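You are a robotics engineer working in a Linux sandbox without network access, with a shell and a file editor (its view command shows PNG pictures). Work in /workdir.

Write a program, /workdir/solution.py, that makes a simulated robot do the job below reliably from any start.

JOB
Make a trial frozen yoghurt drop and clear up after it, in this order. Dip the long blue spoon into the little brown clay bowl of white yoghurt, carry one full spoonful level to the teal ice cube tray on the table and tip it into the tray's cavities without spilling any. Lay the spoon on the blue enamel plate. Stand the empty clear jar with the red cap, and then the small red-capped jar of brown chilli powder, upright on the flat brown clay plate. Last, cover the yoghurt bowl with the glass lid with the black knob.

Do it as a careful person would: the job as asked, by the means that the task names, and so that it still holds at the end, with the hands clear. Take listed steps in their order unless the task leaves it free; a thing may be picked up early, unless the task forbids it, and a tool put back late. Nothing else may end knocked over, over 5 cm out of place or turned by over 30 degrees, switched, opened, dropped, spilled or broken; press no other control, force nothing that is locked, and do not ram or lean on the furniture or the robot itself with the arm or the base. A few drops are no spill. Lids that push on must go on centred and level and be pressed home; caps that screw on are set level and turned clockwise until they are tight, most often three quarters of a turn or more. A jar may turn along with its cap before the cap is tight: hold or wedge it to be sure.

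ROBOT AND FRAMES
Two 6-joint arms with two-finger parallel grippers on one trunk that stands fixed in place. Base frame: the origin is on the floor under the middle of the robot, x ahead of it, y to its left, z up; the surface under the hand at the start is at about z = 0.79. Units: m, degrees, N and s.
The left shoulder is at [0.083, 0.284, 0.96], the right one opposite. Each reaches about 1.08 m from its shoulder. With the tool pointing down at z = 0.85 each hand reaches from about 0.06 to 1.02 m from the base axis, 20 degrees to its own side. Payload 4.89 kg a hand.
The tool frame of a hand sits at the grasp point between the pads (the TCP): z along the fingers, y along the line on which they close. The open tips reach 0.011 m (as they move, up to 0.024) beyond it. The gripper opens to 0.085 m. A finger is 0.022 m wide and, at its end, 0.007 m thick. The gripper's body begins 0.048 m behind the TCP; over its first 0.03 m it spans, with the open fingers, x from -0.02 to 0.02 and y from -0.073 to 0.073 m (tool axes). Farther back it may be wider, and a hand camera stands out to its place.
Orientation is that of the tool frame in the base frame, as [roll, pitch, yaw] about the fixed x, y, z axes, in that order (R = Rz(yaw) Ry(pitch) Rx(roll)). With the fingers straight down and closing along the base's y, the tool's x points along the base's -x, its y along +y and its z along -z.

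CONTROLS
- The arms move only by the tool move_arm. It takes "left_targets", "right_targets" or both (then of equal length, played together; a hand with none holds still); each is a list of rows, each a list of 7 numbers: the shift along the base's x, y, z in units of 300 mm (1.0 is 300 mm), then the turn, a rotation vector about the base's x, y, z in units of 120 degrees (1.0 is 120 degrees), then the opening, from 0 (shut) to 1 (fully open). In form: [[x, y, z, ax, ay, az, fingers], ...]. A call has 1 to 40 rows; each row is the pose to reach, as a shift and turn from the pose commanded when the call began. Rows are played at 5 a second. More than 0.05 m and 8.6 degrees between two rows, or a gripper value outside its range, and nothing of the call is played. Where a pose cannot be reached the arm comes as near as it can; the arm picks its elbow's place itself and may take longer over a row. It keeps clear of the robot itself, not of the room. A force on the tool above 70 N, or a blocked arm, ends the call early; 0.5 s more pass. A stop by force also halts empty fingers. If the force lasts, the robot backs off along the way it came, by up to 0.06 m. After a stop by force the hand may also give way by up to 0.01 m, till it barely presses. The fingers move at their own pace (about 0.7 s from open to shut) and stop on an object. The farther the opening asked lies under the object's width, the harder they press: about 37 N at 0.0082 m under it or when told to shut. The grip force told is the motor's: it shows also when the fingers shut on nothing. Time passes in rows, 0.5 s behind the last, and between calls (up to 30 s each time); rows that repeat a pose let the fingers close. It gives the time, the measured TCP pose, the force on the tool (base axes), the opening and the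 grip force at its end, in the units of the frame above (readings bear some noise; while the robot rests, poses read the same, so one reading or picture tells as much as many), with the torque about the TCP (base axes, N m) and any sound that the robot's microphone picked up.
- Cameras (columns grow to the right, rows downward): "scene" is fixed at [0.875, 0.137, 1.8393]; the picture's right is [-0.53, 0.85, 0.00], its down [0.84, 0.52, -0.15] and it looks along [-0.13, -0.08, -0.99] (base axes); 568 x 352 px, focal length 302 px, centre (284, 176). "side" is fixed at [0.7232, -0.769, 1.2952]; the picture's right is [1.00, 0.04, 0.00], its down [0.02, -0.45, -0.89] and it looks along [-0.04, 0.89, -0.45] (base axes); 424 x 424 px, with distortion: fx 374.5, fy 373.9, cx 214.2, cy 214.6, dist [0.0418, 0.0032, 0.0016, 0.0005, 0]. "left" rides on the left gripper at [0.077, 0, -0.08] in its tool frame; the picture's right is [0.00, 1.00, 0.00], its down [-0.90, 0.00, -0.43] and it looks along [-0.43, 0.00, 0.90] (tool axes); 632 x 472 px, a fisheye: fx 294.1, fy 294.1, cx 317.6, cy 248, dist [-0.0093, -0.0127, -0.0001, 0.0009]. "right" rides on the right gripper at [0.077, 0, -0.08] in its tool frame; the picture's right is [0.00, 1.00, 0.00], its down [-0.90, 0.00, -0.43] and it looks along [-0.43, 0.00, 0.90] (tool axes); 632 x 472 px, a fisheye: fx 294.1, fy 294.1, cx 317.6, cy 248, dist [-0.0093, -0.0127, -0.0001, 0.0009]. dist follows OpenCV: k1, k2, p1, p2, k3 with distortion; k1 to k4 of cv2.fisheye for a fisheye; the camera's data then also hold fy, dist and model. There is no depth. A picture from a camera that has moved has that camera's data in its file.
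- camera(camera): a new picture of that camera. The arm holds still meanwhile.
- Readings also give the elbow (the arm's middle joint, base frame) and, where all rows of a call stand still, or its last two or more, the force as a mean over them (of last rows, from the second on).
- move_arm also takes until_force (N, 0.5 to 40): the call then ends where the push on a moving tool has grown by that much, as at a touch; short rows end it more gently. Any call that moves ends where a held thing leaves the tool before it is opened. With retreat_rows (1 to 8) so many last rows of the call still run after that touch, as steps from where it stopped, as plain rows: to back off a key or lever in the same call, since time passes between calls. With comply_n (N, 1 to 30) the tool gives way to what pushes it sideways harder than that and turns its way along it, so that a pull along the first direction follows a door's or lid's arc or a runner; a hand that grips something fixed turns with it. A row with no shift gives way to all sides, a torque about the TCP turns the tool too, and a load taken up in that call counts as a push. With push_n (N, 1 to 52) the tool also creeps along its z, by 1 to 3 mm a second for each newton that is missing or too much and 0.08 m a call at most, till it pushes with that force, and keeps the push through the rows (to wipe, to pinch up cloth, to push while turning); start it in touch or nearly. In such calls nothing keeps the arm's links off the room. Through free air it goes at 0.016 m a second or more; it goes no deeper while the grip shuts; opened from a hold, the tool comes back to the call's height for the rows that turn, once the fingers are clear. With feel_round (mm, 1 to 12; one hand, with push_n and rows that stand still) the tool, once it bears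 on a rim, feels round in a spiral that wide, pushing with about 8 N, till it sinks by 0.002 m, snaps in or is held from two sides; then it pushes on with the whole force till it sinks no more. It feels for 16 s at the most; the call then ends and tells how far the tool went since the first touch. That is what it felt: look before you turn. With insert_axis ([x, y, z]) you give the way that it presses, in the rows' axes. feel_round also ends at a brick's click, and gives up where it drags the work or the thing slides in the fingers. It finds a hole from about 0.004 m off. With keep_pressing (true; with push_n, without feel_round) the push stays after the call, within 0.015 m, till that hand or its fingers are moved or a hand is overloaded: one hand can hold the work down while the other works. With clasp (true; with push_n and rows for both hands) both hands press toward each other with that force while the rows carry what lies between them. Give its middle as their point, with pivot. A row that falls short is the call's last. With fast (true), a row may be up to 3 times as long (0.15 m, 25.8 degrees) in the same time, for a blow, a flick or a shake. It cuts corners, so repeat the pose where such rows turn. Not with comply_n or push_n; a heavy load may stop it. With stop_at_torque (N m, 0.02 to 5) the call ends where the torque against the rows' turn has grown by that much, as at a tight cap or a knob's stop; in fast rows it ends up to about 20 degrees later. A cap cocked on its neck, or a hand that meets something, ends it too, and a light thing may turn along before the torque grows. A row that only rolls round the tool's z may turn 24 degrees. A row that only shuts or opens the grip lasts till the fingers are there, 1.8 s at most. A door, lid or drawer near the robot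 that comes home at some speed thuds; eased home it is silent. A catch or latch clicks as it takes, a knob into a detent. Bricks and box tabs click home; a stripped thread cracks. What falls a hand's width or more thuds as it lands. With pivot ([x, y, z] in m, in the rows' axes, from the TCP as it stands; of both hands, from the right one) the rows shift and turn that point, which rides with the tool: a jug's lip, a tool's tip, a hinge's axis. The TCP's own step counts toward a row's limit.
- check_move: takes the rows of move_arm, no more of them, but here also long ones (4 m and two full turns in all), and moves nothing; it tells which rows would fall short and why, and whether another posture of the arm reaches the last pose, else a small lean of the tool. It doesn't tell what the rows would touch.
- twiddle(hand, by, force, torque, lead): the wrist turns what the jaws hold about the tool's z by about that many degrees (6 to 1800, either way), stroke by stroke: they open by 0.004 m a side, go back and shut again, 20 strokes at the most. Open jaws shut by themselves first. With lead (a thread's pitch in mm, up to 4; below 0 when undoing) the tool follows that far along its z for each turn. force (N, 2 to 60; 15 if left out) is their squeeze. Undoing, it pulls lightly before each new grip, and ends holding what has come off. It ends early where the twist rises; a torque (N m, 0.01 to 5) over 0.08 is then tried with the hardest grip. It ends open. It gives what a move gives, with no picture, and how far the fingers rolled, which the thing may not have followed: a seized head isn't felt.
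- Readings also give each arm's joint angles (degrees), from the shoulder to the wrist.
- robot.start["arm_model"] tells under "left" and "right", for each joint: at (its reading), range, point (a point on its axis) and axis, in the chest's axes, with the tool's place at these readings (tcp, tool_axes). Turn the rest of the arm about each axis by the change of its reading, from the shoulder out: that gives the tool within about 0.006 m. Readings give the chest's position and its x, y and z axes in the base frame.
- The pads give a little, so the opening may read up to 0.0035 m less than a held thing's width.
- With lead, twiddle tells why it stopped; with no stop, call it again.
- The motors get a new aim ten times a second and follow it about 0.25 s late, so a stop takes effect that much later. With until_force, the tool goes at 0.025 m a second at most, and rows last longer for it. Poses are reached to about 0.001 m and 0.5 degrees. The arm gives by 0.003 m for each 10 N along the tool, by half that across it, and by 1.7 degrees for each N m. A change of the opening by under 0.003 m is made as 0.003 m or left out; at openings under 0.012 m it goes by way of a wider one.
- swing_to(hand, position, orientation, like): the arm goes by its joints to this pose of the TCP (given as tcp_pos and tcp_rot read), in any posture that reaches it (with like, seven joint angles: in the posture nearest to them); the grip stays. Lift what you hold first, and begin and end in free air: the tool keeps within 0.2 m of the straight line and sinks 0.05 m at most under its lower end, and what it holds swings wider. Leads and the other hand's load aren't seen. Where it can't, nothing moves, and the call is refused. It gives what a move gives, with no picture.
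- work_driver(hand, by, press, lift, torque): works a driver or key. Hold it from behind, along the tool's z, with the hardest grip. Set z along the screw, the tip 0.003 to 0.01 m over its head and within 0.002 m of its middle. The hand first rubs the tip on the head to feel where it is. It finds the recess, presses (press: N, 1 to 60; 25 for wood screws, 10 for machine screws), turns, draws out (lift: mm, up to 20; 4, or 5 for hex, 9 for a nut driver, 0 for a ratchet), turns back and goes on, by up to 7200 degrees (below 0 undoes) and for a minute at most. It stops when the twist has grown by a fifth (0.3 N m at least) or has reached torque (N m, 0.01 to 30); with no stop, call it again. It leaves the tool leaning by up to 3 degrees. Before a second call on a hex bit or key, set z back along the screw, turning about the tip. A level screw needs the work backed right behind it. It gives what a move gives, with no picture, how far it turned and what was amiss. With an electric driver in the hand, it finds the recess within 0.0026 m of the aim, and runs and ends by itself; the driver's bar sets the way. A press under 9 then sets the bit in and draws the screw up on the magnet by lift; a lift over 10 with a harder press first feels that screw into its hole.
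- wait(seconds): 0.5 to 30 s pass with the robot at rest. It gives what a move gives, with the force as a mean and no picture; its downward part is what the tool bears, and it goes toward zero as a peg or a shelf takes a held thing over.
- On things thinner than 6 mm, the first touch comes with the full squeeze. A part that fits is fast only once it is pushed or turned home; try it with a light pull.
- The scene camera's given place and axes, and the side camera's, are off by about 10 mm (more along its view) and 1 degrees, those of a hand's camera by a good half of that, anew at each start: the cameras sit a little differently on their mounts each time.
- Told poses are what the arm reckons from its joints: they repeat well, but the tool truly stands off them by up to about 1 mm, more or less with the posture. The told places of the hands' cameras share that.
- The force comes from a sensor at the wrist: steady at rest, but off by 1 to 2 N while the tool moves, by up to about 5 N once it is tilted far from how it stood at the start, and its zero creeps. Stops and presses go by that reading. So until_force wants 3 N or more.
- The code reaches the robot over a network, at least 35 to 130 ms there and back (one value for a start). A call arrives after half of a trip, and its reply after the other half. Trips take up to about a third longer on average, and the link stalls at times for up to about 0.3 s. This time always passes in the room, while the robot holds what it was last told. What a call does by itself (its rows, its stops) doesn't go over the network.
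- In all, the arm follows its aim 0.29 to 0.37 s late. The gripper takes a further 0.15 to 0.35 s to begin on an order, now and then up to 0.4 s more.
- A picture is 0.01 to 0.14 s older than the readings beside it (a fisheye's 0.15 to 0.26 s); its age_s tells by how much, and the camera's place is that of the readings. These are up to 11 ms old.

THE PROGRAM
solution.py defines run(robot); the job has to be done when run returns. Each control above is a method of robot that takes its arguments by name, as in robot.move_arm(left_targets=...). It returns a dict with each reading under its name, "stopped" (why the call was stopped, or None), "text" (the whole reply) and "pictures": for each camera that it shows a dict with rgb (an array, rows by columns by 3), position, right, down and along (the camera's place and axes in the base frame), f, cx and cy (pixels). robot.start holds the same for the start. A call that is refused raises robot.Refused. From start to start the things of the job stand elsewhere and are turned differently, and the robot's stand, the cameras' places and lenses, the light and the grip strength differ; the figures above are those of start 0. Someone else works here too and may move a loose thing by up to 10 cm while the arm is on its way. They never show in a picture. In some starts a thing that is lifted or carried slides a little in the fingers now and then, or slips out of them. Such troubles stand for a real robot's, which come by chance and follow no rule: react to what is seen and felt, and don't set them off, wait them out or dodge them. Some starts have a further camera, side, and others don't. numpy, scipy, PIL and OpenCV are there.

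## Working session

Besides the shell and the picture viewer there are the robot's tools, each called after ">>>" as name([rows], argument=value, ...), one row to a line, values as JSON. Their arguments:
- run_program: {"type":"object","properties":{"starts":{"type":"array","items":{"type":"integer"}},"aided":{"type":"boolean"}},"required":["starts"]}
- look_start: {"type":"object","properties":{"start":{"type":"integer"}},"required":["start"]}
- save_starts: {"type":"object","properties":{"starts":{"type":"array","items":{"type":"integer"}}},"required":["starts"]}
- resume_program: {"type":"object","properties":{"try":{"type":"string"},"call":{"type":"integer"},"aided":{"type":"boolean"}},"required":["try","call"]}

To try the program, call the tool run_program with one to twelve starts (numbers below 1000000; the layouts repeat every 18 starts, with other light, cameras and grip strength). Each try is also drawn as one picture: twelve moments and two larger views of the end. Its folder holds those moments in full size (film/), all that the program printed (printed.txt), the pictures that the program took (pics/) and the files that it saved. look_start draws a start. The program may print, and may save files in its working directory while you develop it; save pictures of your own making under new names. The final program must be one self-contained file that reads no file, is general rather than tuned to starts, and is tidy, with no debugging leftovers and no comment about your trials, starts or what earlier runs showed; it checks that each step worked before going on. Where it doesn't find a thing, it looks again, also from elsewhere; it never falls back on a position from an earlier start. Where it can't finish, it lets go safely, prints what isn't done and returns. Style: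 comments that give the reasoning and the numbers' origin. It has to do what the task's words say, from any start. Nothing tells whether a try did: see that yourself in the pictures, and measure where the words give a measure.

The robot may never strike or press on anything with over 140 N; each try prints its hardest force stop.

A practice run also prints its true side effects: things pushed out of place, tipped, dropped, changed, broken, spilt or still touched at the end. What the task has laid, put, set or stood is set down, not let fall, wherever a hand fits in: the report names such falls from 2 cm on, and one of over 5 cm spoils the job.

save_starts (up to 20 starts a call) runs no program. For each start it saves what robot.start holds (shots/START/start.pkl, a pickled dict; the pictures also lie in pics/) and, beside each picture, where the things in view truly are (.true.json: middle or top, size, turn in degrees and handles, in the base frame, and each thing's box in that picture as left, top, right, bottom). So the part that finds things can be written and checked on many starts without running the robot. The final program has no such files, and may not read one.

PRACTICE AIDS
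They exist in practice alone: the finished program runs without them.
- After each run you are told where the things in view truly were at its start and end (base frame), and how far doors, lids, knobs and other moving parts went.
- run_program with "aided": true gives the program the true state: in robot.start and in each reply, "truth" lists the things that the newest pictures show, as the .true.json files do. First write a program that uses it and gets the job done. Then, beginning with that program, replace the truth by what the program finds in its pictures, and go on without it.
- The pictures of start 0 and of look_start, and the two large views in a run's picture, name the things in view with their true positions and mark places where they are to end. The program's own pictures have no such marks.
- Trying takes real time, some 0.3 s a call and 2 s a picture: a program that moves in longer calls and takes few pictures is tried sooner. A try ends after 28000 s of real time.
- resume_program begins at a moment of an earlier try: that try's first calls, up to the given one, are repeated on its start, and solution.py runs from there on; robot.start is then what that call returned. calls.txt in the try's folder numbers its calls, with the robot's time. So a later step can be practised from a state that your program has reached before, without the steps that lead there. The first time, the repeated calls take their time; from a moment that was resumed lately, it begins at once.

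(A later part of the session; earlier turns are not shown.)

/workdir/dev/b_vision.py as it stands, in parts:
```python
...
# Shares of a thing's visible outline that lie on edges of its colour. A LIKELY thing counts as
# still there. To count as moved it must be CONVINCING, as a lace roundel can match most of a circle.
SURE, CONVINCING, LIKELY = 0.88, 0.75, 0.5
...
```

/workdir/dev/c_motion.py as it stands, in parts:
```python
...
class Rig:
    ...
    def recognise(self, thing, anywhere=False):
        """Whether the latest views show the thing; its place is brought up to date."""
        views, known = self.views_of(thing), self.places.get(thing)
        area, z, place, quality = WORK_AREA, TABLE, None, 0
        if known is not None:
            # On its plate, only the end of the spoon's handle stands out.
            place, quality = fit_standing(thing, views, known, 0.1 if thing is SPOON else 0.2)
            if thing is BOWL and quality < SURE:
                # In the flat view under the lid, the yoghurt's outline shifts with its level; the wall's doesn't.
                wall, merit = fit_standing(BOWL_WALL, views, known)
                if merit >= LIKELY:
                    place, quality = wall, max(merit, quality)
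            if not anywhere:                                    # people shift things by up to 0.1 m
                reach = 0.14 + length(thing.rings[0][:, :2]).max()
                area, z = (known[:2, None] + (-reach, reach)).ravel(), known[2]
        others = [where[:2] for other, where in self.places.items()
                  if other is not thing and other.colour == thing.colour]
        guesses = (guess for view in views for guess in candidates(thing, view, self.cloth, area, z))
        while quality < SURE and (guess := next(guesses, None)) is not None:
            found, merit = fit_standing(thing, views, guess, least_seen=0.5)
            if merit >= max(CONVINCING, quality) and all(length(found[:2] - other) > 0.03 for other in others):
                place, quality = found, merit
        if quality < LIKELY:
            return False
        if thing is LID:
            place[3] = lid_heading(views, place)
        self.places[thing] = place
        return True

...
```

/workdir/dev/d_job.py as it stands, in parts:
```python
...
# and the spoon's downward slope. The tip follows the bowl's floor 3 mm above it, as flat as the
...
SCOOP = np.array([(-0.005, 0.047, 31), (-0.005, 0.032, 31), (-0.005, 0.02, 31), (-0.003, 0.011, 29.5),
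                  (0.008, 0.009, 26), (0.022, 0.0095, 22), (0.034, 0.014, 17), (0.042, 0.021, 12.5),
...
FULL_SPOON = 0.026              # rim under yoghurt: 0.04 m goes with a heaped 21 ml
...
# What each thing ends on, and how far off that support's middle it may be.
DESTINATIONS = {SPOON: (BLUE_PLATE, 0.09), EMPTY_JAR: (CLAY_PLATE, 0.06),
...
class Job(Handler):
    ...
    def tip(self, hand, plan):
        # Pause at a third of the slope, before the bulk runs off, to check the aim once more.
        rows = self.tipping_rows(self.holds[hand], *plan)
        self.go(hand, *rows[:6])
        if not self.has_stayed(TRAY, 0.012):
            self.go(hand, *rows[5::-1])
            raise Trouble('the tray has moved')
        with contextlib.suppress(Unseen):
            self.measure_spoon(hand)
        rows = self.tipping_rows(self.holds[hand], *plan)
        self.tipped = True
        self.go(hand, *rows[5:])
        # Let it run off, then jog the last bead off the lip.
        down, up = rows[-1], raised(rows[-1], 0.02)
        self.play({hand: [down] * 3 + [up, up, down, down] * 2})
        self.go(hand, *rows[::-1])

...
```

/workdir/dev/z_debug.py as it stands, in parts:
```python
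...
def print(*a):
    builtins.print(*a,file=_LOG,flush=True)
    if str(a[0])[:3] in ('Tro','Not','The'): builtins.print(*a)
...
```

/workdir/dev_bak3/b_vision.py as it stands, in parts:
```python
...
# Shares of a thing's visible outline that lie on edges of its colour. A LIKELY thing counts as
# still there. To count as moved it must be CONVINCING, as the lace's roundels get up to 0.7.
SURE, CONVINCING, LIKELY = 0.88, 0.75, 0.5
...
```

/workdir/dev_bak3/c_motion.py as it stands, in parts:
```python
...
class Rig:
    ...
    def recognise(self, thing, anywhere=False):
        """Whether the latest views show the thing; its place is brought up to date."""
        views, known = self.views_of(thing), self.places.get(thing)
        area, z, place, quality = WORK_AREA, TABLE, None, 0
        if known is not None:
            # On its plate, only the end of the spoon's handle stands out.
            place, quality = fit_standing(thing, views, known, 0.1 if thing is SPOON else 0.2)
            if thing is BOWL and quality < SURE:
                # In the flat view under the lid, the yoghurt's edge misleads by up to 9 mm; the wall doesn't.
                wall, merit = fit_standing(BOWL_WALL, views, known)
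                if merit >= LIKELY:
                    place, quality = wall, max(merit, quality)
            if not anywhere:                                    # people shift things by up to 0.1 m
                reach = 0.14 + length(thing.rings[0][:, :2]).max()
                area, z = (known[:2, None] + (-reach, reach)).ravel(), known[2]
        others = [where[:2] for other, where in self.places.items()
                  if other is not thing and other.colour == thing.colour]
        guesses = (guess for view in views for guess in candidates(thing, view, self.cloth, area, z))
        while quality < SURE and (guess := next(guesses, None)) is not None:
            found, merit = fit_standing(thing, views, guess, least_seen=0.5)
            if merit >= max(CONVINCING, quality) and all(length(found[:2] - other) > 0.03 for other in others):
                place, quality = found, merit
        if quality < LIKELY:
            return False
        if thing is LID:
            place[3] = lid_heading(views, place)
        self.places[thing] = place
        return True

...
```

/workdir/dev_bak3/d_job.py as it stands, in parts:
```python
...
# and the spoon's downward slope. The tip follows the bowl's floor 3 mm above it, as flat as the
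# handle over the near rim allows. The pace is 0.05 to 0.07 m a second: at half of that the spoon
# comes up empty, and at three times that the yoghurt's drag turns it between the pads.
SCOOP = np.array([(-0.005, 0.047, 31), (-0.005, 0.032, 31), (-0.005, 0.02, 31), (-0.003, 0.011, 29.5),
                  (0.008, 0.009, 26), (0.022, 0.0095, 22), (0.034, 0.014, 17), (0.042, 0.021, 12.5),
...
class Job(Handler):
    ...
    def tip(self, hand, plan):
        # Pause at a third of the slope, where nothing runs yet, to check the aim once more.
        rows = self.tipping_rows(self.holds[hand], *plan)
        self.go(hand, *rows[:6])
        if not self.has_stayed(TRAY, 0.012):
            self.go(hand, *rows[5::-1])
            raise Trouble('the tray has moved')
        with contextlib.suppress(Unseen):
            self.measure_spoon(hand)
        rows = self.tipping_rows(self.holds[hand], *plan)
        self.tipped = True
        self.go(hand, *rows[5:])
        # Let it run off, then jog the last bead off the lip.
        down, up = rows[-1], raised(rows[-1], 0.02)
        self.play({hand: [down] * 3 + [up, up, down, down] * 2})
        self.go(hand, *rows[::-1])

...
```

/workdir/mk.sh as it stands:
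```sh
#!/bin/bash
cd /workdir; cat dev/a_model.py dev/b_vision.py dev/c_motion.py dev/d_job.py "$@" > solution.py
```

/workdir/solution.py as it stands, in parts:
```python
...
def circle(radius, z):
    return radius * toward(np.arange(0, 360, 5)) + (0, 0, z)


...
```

View /workdir/tmp/m.png

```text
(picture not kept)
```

```bash
cd /workdir; python3 - <<'EOF'
def sub(f,a,b):
    s=open(f).read(); assert s.count(a)==1,(f,a,s.count(a)); open(f,'w').write(s.replace(a,b))
d='dev/d_job.py'; c='dev/c_motion.py'; b='dev/b_vision.py'
sub(d,'where nothing runs yet, to check','before the bulk runs off, to check')
sub(d,'''# handle over the near rim allows. The pace is 0.05 to 0.07 m a second: at half of that the spoon
# comes up empty, and at three times that the yoghurt's drag turns it between the pads.
''','''# handle over the near rim allows. The pace, 0.05 to 0.07 m a second, lifts the heap before it
# can run back, yet keeps the yoghurt's drag from turning the spoon between the pads.
''')
sub(d,'''EMPTY_SPOON = 0.01
CAVITY_PITCH = 0.0353
PLATE_FLOOR = 0.007
JAR_GAP = 0.009
''','''EMPTY_SPOON = 0.01              # allows for a glint on the bare rim
CAVITY_PITCH = 0.0353           # measured along the tray's rows of seven
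PLATE_FLOOR = 0.007             # height of the clay plate's flat middle; touch finds the rest
JAR_GAP = 0.009                 # about three times the error of a place found by sight
''')
sub(c,"the yoghurt's edge misleads by up to 9 mm; the wall doesn't.","the yoghurt's outline shifts with its level; the wall's doesn't.")
sub(b,"as the lace's roundels get up to 0.7.","as a lace roundel can match most of a circle.")
EOF
./mk.sh; python3 - <<'EOF'
import ast,re
a,b=(open(f).read() for f in ('/workdir/solution.py','/workdir/runs/030_start54/solution.py'))
print('same code as run 030:',ast.dump(ast.parse(a))==ast.dump(ast.parse(b)))
names={n.name for n in ast.walk(ast.parse(a)) if isinstance(n,(ast.FunctionDef,ast.ClassDef))}|set(re.findall(r'\b[A-Z][A-Z_]{2,}\b',a))
print('unused:',[n for n in names if len(re.findall(rf'\b{n}\b',a))<2],'longest line',max(map(len,a.split('\n'))),'lines',a.count('\n'))
EOF
grep -n -i -E "start [0-9]|run [0-9]|debug|truth|open\(|pickle|print\(" solution.py
```

```text
same code as run 030: True
unused: ['CHAIN_APPROX_SIMPLE', 'INTER_LINEAR', 'TM_CCOEFF_NORMED', 'BORDER_CONSTANT', 'RETR_EXTERNAL'] longest line 119 lines 1413
205:    def footprint(self):
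390:            for edge, (*_, top) in zip(np.split(thing.footprint(), len(thing.solids)), thing.solids):
715:            points = places[:, None, :3] + hold.thing.footprint() @ axes(places).transpose(0, 2, 1)
1077:        size = length(hold.thing.footprint()).max()
1393:                print(f'Trouble while trying to {name}: {trouble}.')
1411:            print('Not done: ' + '; '.join(name for name, _ in steps[done:]) + '.')
1413:    print('The job is done.')
```

>>> run_program(starts=[58,59,60,61,62,63,64,65,66,67,68,69], aided=false)

```text
start 58: the program ran to its end; ended at 86 s after 68 calls; force stops 0; side effects: none; picture: runs/031_start58/film.png
truly, at the start (base frame, m): enamel spoon middle [0.635, -0.041, 0.793], turned -174.0 degrees; nut bowl middle [0.67, 0.165, 0.811], turned -31.0 degrees; ice cube tray middle [0.67, 0.37, 0.806], turned 0.0 degrees; enamel plate middle [1.013, 0.011, 0.801], turned -89.0 degrees; small jar middle [0.83, -0.19, 0.854], turned -90.0 degrees; clay plate middle [0.92, 0.25, 0.801], turned -90.0 degrees; chilli powder jar middle [0.92, 0.44, 0.844], turned -90.0 degrees; slow cooker lid middle [0.368, 0.265, 0.821], turned -63.0 degrees; small jar cap middle [0.83, -0.19, 0.929], turned -90.0 degrees; chilli powder jar cap middle [0.92, 0.44, 0.909], turned -90.0 degrees
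truly, at the end (base frame, m): enamel spoon middle [0.626, 0.029, 0.793], turned -149.0 degrees; nut bowl middle [0.67, 0.165, 0.811], turned -31.0 degrees; ice cube tray middle [0.67, 0.37, 0.806], turned 0.0 degrees; enamel plate middle [1.013, 0.011, 0.801], turned -89.0 degrees; small jar middle [0.83, -0.19, 0.854], turned -90.0 degrees; clay plate middle [0.92, 0.25, 0.801], turned -90.0 degrees; chilli powder jar middle [0.92, 0.44, 0.844], turned -90.0 degrees; slow cooker lid middle [0.368, 0.265, 0.821], turned -63.0 degrees
Trouble while trying to tip a spoonful of yoghurt into the tray: the spoon slipped out of the hand.
Trouble while trying to tip a spoonful of yoghurt into the tray: no hand can get at the spoon.
Trouble while trying to tip a spoonful of yoghurt into the tray: no hand can get at the spoon.
Not done: tip a spoonful of yoghurt into the tray; see the yoghurt in the tray; lay the spoon on the enamel plate; stand the empty jar on the clay plate; stand the chilli jar on the clay plate; cover the bowl with the lid; look everything over with the hands away.

start 59: the program ran to its end; ended at 264 s after 218 calls; force stops 0; side effects: none; picture: runs/031_start59/film.png
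truly, at the start (base frame, m): enamel spoon middle [0.67, -0.139, 0.793], turned -90.0 degrees; nut bowl middle [0.576, 0.11, 0.811], turned 46.0 degrees; ice cube tray middle [0.67, 0.32, 0.806], turned 0.0 degrees; enamel plate middle [0.92, -0.04, 0.801], turned -90.0 degrees; small jar middle [0.83, -0.24, 0.854], turned -90.0 degrees; clay plate middle [0.92, 0.2, 0.801], turned -90.0 degrees; chilli powder jar middle [0.92, 0.39, 0.844], turned -90.0 degrees; slow cooker lid middle [0.463, -0.146, 0.821], turned 9.0 degrees; chilli powder jar cap middle [0.92, 0.39, 0.909], turned -90.0 degrees; small jar cap middle [0.83, -0.24, 0.929], turned -90.0 degrees
truly, at the end (base frame, m): enamel spoon middle [0.888, -0.021, 0.814], turned -30.0 degrees; nut bowl middle [0.576, 0.11, 0.811], turned 46.0 degrees; ice cube tray middle [0.67, 0.32, 0.806], turned 0.0 degrees; enamel plate middle [0.92, -0.04, 0.801], turned -90.0 degrees; small jar middle [0.948, 0.194, 0.858], turned -60.0 degrees; clay plate middle [0.92, 0.2, 0.801], turned -90.0 degrees; chilli powder jar middle [0.882, 0.212, 0.848], turned -100.0 degrees; slow cooker lid middle [0.576, 0.107, 0.863], turned 19.0 degrees
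The job is done.

start 60: the program ran to its end; ended at 266 s after 218 calls; force stops 0; side effects: none; picture: runs/031_start60/film.png
truly, at the start (base frame, m): enamel spoon middle [0.67, -0.139, 0.793], turned -90.0 degrees; nut bowl middle [0.657, 0.129, 0.811], turned -81.0 degrees; ice cube tray middle [0.67, 0.32, 0.806], turned 0.0 degrees; enamel plate middle [0.92, -0.04, 0.801], turned -90.0 degrees; small jar middle [0.83, -0.24, 0.854], turned -90.0 degrees; clay plate middle [0.92, 0.2, 0.801], turned -90.0 degrees; chilli powder jar middle [0.92, 0.39, 0.844], turned -90.0 degrees; slow cooker lid middle [0.343, 0.0, 0.821], turned -124.0 degrees; chilli powder jar cap middle [0.92, 0.39, 0.909], turned -90.0 degrees; small jar cap middle [0.83, -0.24, 0.929], turned -90.0 degrees
truly, at the end (base frame, m): enamel spoon middle [0.887, -0.021, 0.814], turned -30.0 degrees; nut bowl middle [0.657, 0.129, 0.811], turned -81.0 degrees; ice cube tray middle [0.67, 0.32, 0.806], turned 0.0 degrees; enamel plate middle [0.922, -0.04, 0.801], turned -91.0 degrees; small jar middle [0.949, 0.194, 0.858], turned -60.0 degrees; clay plate middle [0.92, 0.2, 0.801], turned -90.0 degrees; chilli powder jar middle [0.881, 0.21, 0.848], turned -101.0 degrees; slow cooker lid middle [0.658, 0.132, 0.863], turned -147.0 degrees
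The job is done.

start 61: the program ran to its end; ended at 265 s after 218 calls; force stops 0; side effects: none; picture: runs/031_start61/film.png
truly, at the start (base frame, m): enamel spoon middle [0.531, -0.266, 0.793], turned -92.0 degrees; nut bowl middle [0.691, 0.075, 0.811], turned -50.0 degrees; ice cube tray middle [0.67, 0.32, 0.806], turned 0.0 degrees; enamel plate middle [0.92, -0.04, 0.801], turned -90.0 degrees; small jar middle [0.83, -0.24, 0.854], turned -90.0 degrees; clay plate middle [0.92, 0.2, 0.801], turned -90.0 degrees; chilli powder jar middle [0.92, 0.39, 0.844], turned -90.0 degrees; slow cooker lid middle [0.41, 0.081, 0.821], turned 127.0 degrees; small jar cap middle [0.83, -0.24, 0.929], turned -90.0 degrees; chilli powder jar cap middle [0.92, 0.39, 0.909], turned -90.0 degrees
truly, at the end (base frame, m): enamel spoon middle [0.883, -0.045, 0.815], turned 5.0 degrees; nut bowl middle [0.692, 0.075, 0.811], turned -50.0 degrees; ice cube tray middle [0.67, 0.32, 0.806], turned 0.0 degrees; enamel plate middle [0.92, -0.04, 0.801], turned -90.0 degrees; small jar middle [0.947, 0.198, 0.858], turned -60.0 degrees; clay plate middle [0.92, 0.2, 0.801], turned -90.0 degrees; chilli powder jar middle [0.878, 0.197, 0.848], turned -90.0 degrees; slow cooker lid middle [0.691, 0.077, 0.863], turned 102.0 degrees
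The job is done.

start 62: the program ran to its end; ended at 266 s after 218 calls; force stops 0; side effects: none; picture: runs/031_start62/film.png
truly, at the start (base frame, m): enamel spoon middle [0.592, -0.108, 0.793], turned 0.0 degrees; nut bowl middle [0.649, 0.121, 0.811], turned -31.0 degrees; ice cube tray middle [0.67, 0.32, 0.806], turned 0.0 degrees; enamel plate middle [0.92, -0.04, 0.801], turned -90.0 degrees; small jar middle [0.83, -0.24, 0.854], turned -90.0 degrees; clay plate middle [0.92, 0.2, 0.801], turned -90.0 degrees; chilli powder jar middle [0.92, 0.39, 0.844], turned -90.0 degrees; slow cooker lid middle [0.37, 0.179, 0.821], turned 180.0 degrees; small jar cap middle [0.83, -0.24, 0.929], turned -90.0 degrees
truly, at the end (base frame, m): enamel spoon middle [0.886, -0.021, 0.814], turned -30.0 degrees; nut bowl middle [0.649, 0.121, 0.811], turned -31.0 degrees; ice cube tray middle [0.67, 0.32, 0.806], turned 0.0 degrees; enamel plate middle [0.92, -0.04, 0.801], turned -90.0 degrees; small jar middle [0.947, 0.193, 0.858], turned -60.0 degrees; clay plate middle [0.92, 0.2, 0.801], turned -90.0 degrees; chilli powder jar middle [0.881, 0.21, 0.848], turned -100.0 degrees; slow cooker lid middle [0.647, 0.123, 0.863], turned 154.0 degrees
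The job is done.

start 63: the program ran to its end; ended at 274 s after 229 calls; force stops 0; side effects: none; picture: runs/031_start63/film.png
truly, at the start (base frame, m): enamel spoon middle [0.67, -0.189, 0.793], turned -90.0 degrees; nut bowl middle [0.532, -0.06, 0.811], turned 146.0 degrees; ice cube tray middle [0.67, 0.27, 0.806], turned 0.0 degrees; enamel plate middle [0.92, -0.09, 0.801], turned -90.0 degrees; small jar middle [0.83, -0.29, 0.854], turned -90.0 degrees; clay plate middle [0.92, 0.15, 0.801], turned -90.0 degrees; chilli powder jar middle [0.92, 0.34, 0.844], turned -90.0 degrees; slow cooker lid middle [0.347, 0.17, 0.821], turned -175.0 degrees; small jar cap middle [0.83, -0.29, 0.929], turned -90.0 degrees; chilli powder jar cap middle [0.92, 0.34, 0.909], turned -90.0 degrees
truly, at the end (base frame, m): enamel spoon middle [0.884, -0.069, 0.814], turned -30.0 degrees; nut bowl middle [0.532, -0.06, 0.811], turned 146.0 degrees; ice cube tray middle [0.67, 0.27, 0.806], turned 0.0 degrees; enamel plate middle [0.92, -0.09, 0.801], turned -90.0 degrees; small jar middle [0.946, 0.139, 0.858], turned -70.0 degrees; clay plate middle [0.92, 0.15, 0.801], turned -90.0 degrees; chilli powder jar middle [0.88, 0.158, 0.848], turned -100.0 degrees; slow cooker lid middle [0.535, -0.061, 0.863], turned 161.0 degrees
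The job is done.

start 64: the program ran to its end; ended at 310 s after 266 calls; force stops 0; side effects: none; picture: runs/031_start64/film.png
truly, at the start (base frame, m): enamel spoon middle [0.67, -0.239, 0.793], turned -90.0 degrees; nut bowl middle [0.649, 0.049, 0.811], turned -135.0 degrees; ice cube tray middle [0.67, 0.22, 0.806], turned 0.0 degrees; enamel plate middle [0.92, -0.14, 0.801], turned -90.0 degrees; small jar middle [0.83, -0.34, 0.854], turned -90.0 degrees; clay plate middle [0.92, 0.1, 0.801], turned -90.0 degrees; chilli powder jar middle [0.92, 0.29, 0.844], turned -90.0 degrees; slow cooker lid middle [0.359, 0.001, 0.821], turned -118.0 degrees; small jar cap middle [0.83, -0.34, 0.929], turned -90.0 degrees
truly, at the end (base frame, m): enamel spoon middle [0.889, -0.118, 0.814], turned -35.0 degrees; nut bowl middle [0.649, 0.049, 0.811], turned -135.0 degrees; ice cube tray middle [0.67, 0.22, 0.806], turned 0.0 degrees; enamel plate middle [0.92, -0.14, 0.801], turned -90.0 degrees; small jar middle [0.947, 0.092, 0.858], turned -70.0 degrees; clay plate middle [0.92, 0.1, 0.801], turned -90.0 degrees; chilli powder jar middle [0.881, 0.109, 0.848], turned -114.0 degrees; slow cooker lid middle [0.649, 0.052, 0.863], turned -127.0 degrees
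The job is done.

start 65: the program ran to its end; ended at 279 s after 218 calls; force stops 0; side effects: none; picture: runs/031_start65/film.png
truly, at the start (base frame, m): enamel spoon middle [0.72, -0.139, 0.793], turned -90.0 degrees; nut bowl middle [0.7, 0.078, 0.811], turned -90.0 degrees; ice cube tray middle [0.72, 0.32, 0.806], turned 0.0 degrees; enamel plate middle [0.97, -0.04, 0.801], turned -90.0 degrees; small jar middle [0.88, -0.24, 0.854], turned -90.0 degrees; clay plate middle [0.97, 0.2, 0.801], turned -90.0 degrees; chilli powder jar middle [0.97, 0.39, 0.844], turned -90.0 degrees; slow cooker lid middle [0.409, 0.112, 0.821], turned -123.0 degrees; small jar cap middle [0.88, -0.24, 0.929], turned -90.0 degrees
truly, at the end (base frame, m): enamel spoon middle [0.945, -0.013, 0.815], turned -45.0 degrees; nut bowl middle [0.7, 0.078, 0.811], turned -90.0 degrees; ice cube tray middle [0.72, 0.32, 0.806], turned 0.0 degrees; enamel plate middle [0.97, -0.04, 0.801], turned -90.0 degrees; small jar middle [1.001, 0.192, 0.858], turned -60.0 degrees; clay plate middle [0.97, 0.2, 0.801], turned -90.0 degrees; chilli powder jar middle [0.94, 0.208, 0.848], turned -105.0 degrees; slow cooker lid middle [0.701, 0.08, 0.863], turned -149.0 degrees
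The job is done.

start 66: the program ran to its end; ended at 251 s after 218 calls; force stops 0; side effects: none; picture: runs/031_start66/film.png
truly, at the start (base frame, m): enamel spoon middle [0.67, -0.139, 0.793], turned -90.0 degrees; nut bowl middle [0.673, 0.156, 0.811], turned 23.0 degrees; ice cube tray middle [0.67, 0.32, 0.806], turned 0.0 degrees; enamel plate middle [0.92, -0.04, 0.801], turned -90.0 degrees; small jar middle [0.83, -0.24, 0.854], turned -90.0 degrees; clay plate middle [0.92, 0.2, 0.801], turned -90.0 degrees; chilli powder jar middle [0.92, 0.39, 0.844], turned -90.0 degrees; slow cooker lid middle [0.406, 0.001, 0.821], turned 20.0 degrees; small jar cap middle [0.83, -0.24, 0.929], turned -90.0 degrees; chilli powder jar cap middle [0.92, 0.39, 0.909], turned -90.0 degrees
truly, at the end (base frame, m): enamel spoon middle [0.888, -0.022, 0.814], turned -30.0 degrees; nut bowl middle [0.673, 0.156, 0.811], turned 23.0 degrees; ice cube tray middle [0.67, 0.32, 0.806], turned 0.0 degrees; enamel plate middle [0.92, -0.04, 0.801], turned -90.0 degrees; small jar middle [0.949, 0.192, 0.858], turned -60.0 degrees; clay plate middle [0.92, 0.2, 0.801], turned -90.0 degrees; chilli powder jar middle [0.885, 0.21, 0.848], turned -100.0 degrees; slow cooker lid middle [0.671, 0.155, 0.863], turned 15.0 degrees
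The job is done.

start 67: the program ran to its end; ended at 269 s after 218 calls; force stops 0; side effects: none; picture: runs/031_start67/film.png
truly, at the start (base frame, m): enamel spoon middle [0.503, -0.219, 0.793], turned 57.0 degrees; nut bowl middle [0.672, 0.052, 0.811], turned -121.0 degrees; ice cube tray middle [0.67, 0.32, 0.806], turned 0.0 degrees; enamel plate middle [0.92, -0.04, 0.801], turned -90.0 degrees; small jar middle [0.83, -0.24, 0.854], turned -90.0 degrees; clay plate middle [0.92, 0.2, 0.801], turned -90.0 degrees; chilli powder jar middle [0.92, 0.39, 0.844], turned -90.0 degrees; slow cooker lid middle [0.389, 0.09, 0.821], turned 63.0 degrees; small jar cap middle [0.83, -0.24, 0.929], turned -90.0 degrees
truly, at the end (base frame, m): enamel spoon middle [0.872, -0.051, 0.813], turned 11.0 degrees; nut bowl middle [0.672, 0.052, 0.811], turned -121.0 degrees; ice cube tray middle [0.67, 0.32, 0.806], turned 0.0 degrees; enamel plate middle [0.92, -0.04, 0.801], turned -90.0 degrees; small jar middle [0.949, 0.194, 0.858], turned -60.0 degrees; clay plate middle [0.92, 0.2, 0.801], turned -90.0 degrees; chilli powder jar middle [0.884, 0.21, 0.848], turned -100.0 degrees; slow cooker lid middle [0.673, 0.055, 0.863], turned 43.0 degrees
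The job is done.

start 68: the program ran to its end; ended at 279 s after 240 calls; force stops 0; side effects: none; picture: runs/031_start68/film.png
truly, at the start (base frame, m): enamel spoon middle [0.67, -0.139, 0.793], turned -90.0 degrees; nut bowl middle [0.682, 0.105, 0.811], turned 14.0 degrees; ice cube tray middle [0.67, 0.32, 0.806], turned 0.0 degrees; enamel plate middle [0.92, -0.04, 0.801], turned -90.0 degrees; small jar middle [0.83, -0.24, 0.854], turned -90.0 degrees; clay plate middle [0.92, 0.2, 0.801], turned -90.0 degrees; chilli powder jar middle [0.92, 0.39, 0.844], turned -90.0 degrees; slow cooker lid middle [0.348, -0.026, 0.821], turned 63.0 degrees; small jar cap middle [0.83, -0.24, 0.929], turned -90.0 degrees
truly, at the end (base frame, m): enamel spoon middle [0.885, -0.039, 0.815], turned -5.0 degrees; nut bowl middle [0.682, 0.105, 0.811], turned 15.0 degrees; ice cube tray middle [0.67, 0.32, 0.806], turned 0.0 degrees; enamel plate middle [0.92, -0.04, 0.801], turned -90.0 degrees; small jar middle [0.949, 0.194, 0.858], turned -60.0 degrees; clay plate middle [0.92, 0.2, 0.801], turned -90.0 degrees; chilli powder jar middle [0.881, 0.211, 0.848], turned -100.0 degrees; slow cooker lid middle [0.681, 0.104, 0.863], turned 88.0 degrees
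Trouble while trying to tip a spoonful of yoghurt into the tray: the spoon slipped out of the hand.
The job is done.

start 69: the program ran to its end; ended at 269 s after 222 calls; force stops 0; side effects: none; picture: runs/031_start69/film.png
truly, at the start (base frame, m): enamel spoon middle [0.547, -0.118, 0.793], turned 2.0 degrees; nut bowl middle [0.689, 0.163, 0.811], turned -173.0 degrees; ice cube tray middle [0.72, 0.32, 0.806], turned 0.0 degrees; enamel plate middle [0.97, -0.04, 0.801], turned -90.0 degrees; small jar middle [0.88, -0.24, 0.854], turned -90.0 degrees; clay plate middle [0.97, 0.2, 0.801], turned -90.0 degrees; chilli powder jar middle [0.97, 0.39, 0.844], turned -90.0 degrees; slow cooker lid middle [0.461, 0.12, 0.821], turned -9.0 degrees; small jar cap middle [0.88, -0.24, 0.929], turned -90.0 degrees
truly, at the end (base frame, m): enamel spoon middle [0.936, -0.023, 0.814], turned -25.0 degrees; nut bowl middle [0.689, 0.163, 0.811], turned -173.0 degrees; ice cube tray middle [0.72, 0.32, 0.806], turned 0.0 degrees; enamel plate middle [0.97, -0.04, 0.801], turned -90.0 degrees; small jar middle [0.998, 0.193, 0.858], turned -60.0 degrees; clay plate middle [0.97, 0.2, 0.801], turned -90.0 degrees; chilli powder jar middle [0.933, 0.211, 0.848], turned -100.0 degrees; slow cooker lid middle [0.691, 0.163, 0.863], turned -3.0 degrees
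The job is done.
```

```bash
cd /workdir; cmp solution.py runs/031_start58/solution.py && echo same; cp solution.py dev_bak3/solution_031.py; cp dev/[abcd]_*.py dev_bak3/; ls runs/031_start58/pics | grep png | tr '\n' ' '; echo; sed -n 18,68p runs/031_start58/calls.txt | tr '\n' ';'; for s in 58 63 64 68 69; do echo; echo $s; awk '{printf "%s", substr($4,1,1)}' runs/031_start$s/calls.txt | sed 's/wccc/L/g'; done
```

```text
same
000_left.png 000_right.png 000_scene.png 000_side.png 003_left.png 005_right.png 008_left.png 009_right.png 013_left.png 014_right.png 018_left.png 019_right.png 023_scene.png 026_scene.png 027_left.png 028_right.png 030_scene.png 031_left.png 032_right.png 036_scene.png 037_left.png 038_right.png 043_scene.png 044_left.png 045_right.png 052_scene.png 053_left.png 054_right.png 062_scene.png 063_left.png 064_right.png 071_scene.png 072_left.png 073_right.png 
18 23.6 s wait;19 23.6 s camera;20 36.3 s wait;21 36.4 s camera;22 36.5 s camera;23 36.6 s camera;24 39.9 s wait;25 40.0 s camera;26 40.1 s camera;27 40.2 s camera;28 46.4 s move_arm;29 47.5 s wait;30 47.6 s camera;31 47.7 s camera;32 47.8 s camera;33 48.9 s move_arm;34 51.8 s move_arm;35 52.9 s wait;36 53.0 s camera;37 53.1 s camera;38 53.2 s camera;39 55.5 s move_arm;40 56.4 s move_arm;41 58.1 s move_arm;42 59.6 s move_arm;43 60.7 s wait;44 60.8 s camera;45 60.9 s camera;46 61.0 s camera;47 63.9 s move_arm;48 65.4 s move_arm;49 67.5 s move_arm;50 68.5 s move_arm;51 69.5 s move_arm;52 70.6 s wait;53 70.7 s camera;54 70.8 s camera;55 70.9 s camera;56 72.7 s move_arm;57 73.8 s move_arm;58 74.7 s move_arm;59 75.8 s move_arm;60 76.9 s wait;61 77.0 s camera;62 77.1 s camera;63 77.2 s camera;64 78.3 s move_arm;65 79.4 s move_arm;66 80.3 s move_arm;67 81.5 s move_arm;68 85.6 s move_arm;
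58
mwccmwccmwccmwccmwcLLmLmmLmmmmLmmmmmLmmmmLmmmmm
63
mwccmwccmwccmwccmwcLLmLmmLmmmmLmmLmLmLmmmLmLmmmLmLLmmLmmmmLLLmmLmmLmmwcmLmmmmLLLmmLmmLmmwcmLmmmmLLLmmLLmLmmLmmmmLmmmmLmmL
64
mwccmwccmwccmwccmwcLLmLmmLmmmmLmmLmLmLmmmLmLmmmLmLLmmLmmmmLLLmmLmmLmmwcmLmmmmLLLmmLmmLmmwcmmmLmLmmLmmwcmmmmmLmLmmLmmwcmLmmmmLLLmmLmmLmmmmLmmmmLmmL
68
mwccmwccmwccmwccmwcLLmLmmLmmmmmmmmLmLmmLmmmmLmmLmLmLmmmLmLmmmLmLLmmLmmmmLLLmLmmLmmwcmLmmmmLLLmLmmLmmwcmLmmmmLLLmLmmLmmmmLmmmmLmmL
69
mwccmwccmwccmwccmwcLLmLmmLmmmmLmmLmLmLmmmLmLmmmLmLLmmLmmmmLLLmLmmLmmwcmLmmmmLLLmLmmLmmwcmLmmmmLLmLLmLmmLmmmmLmmmmLmmL
```

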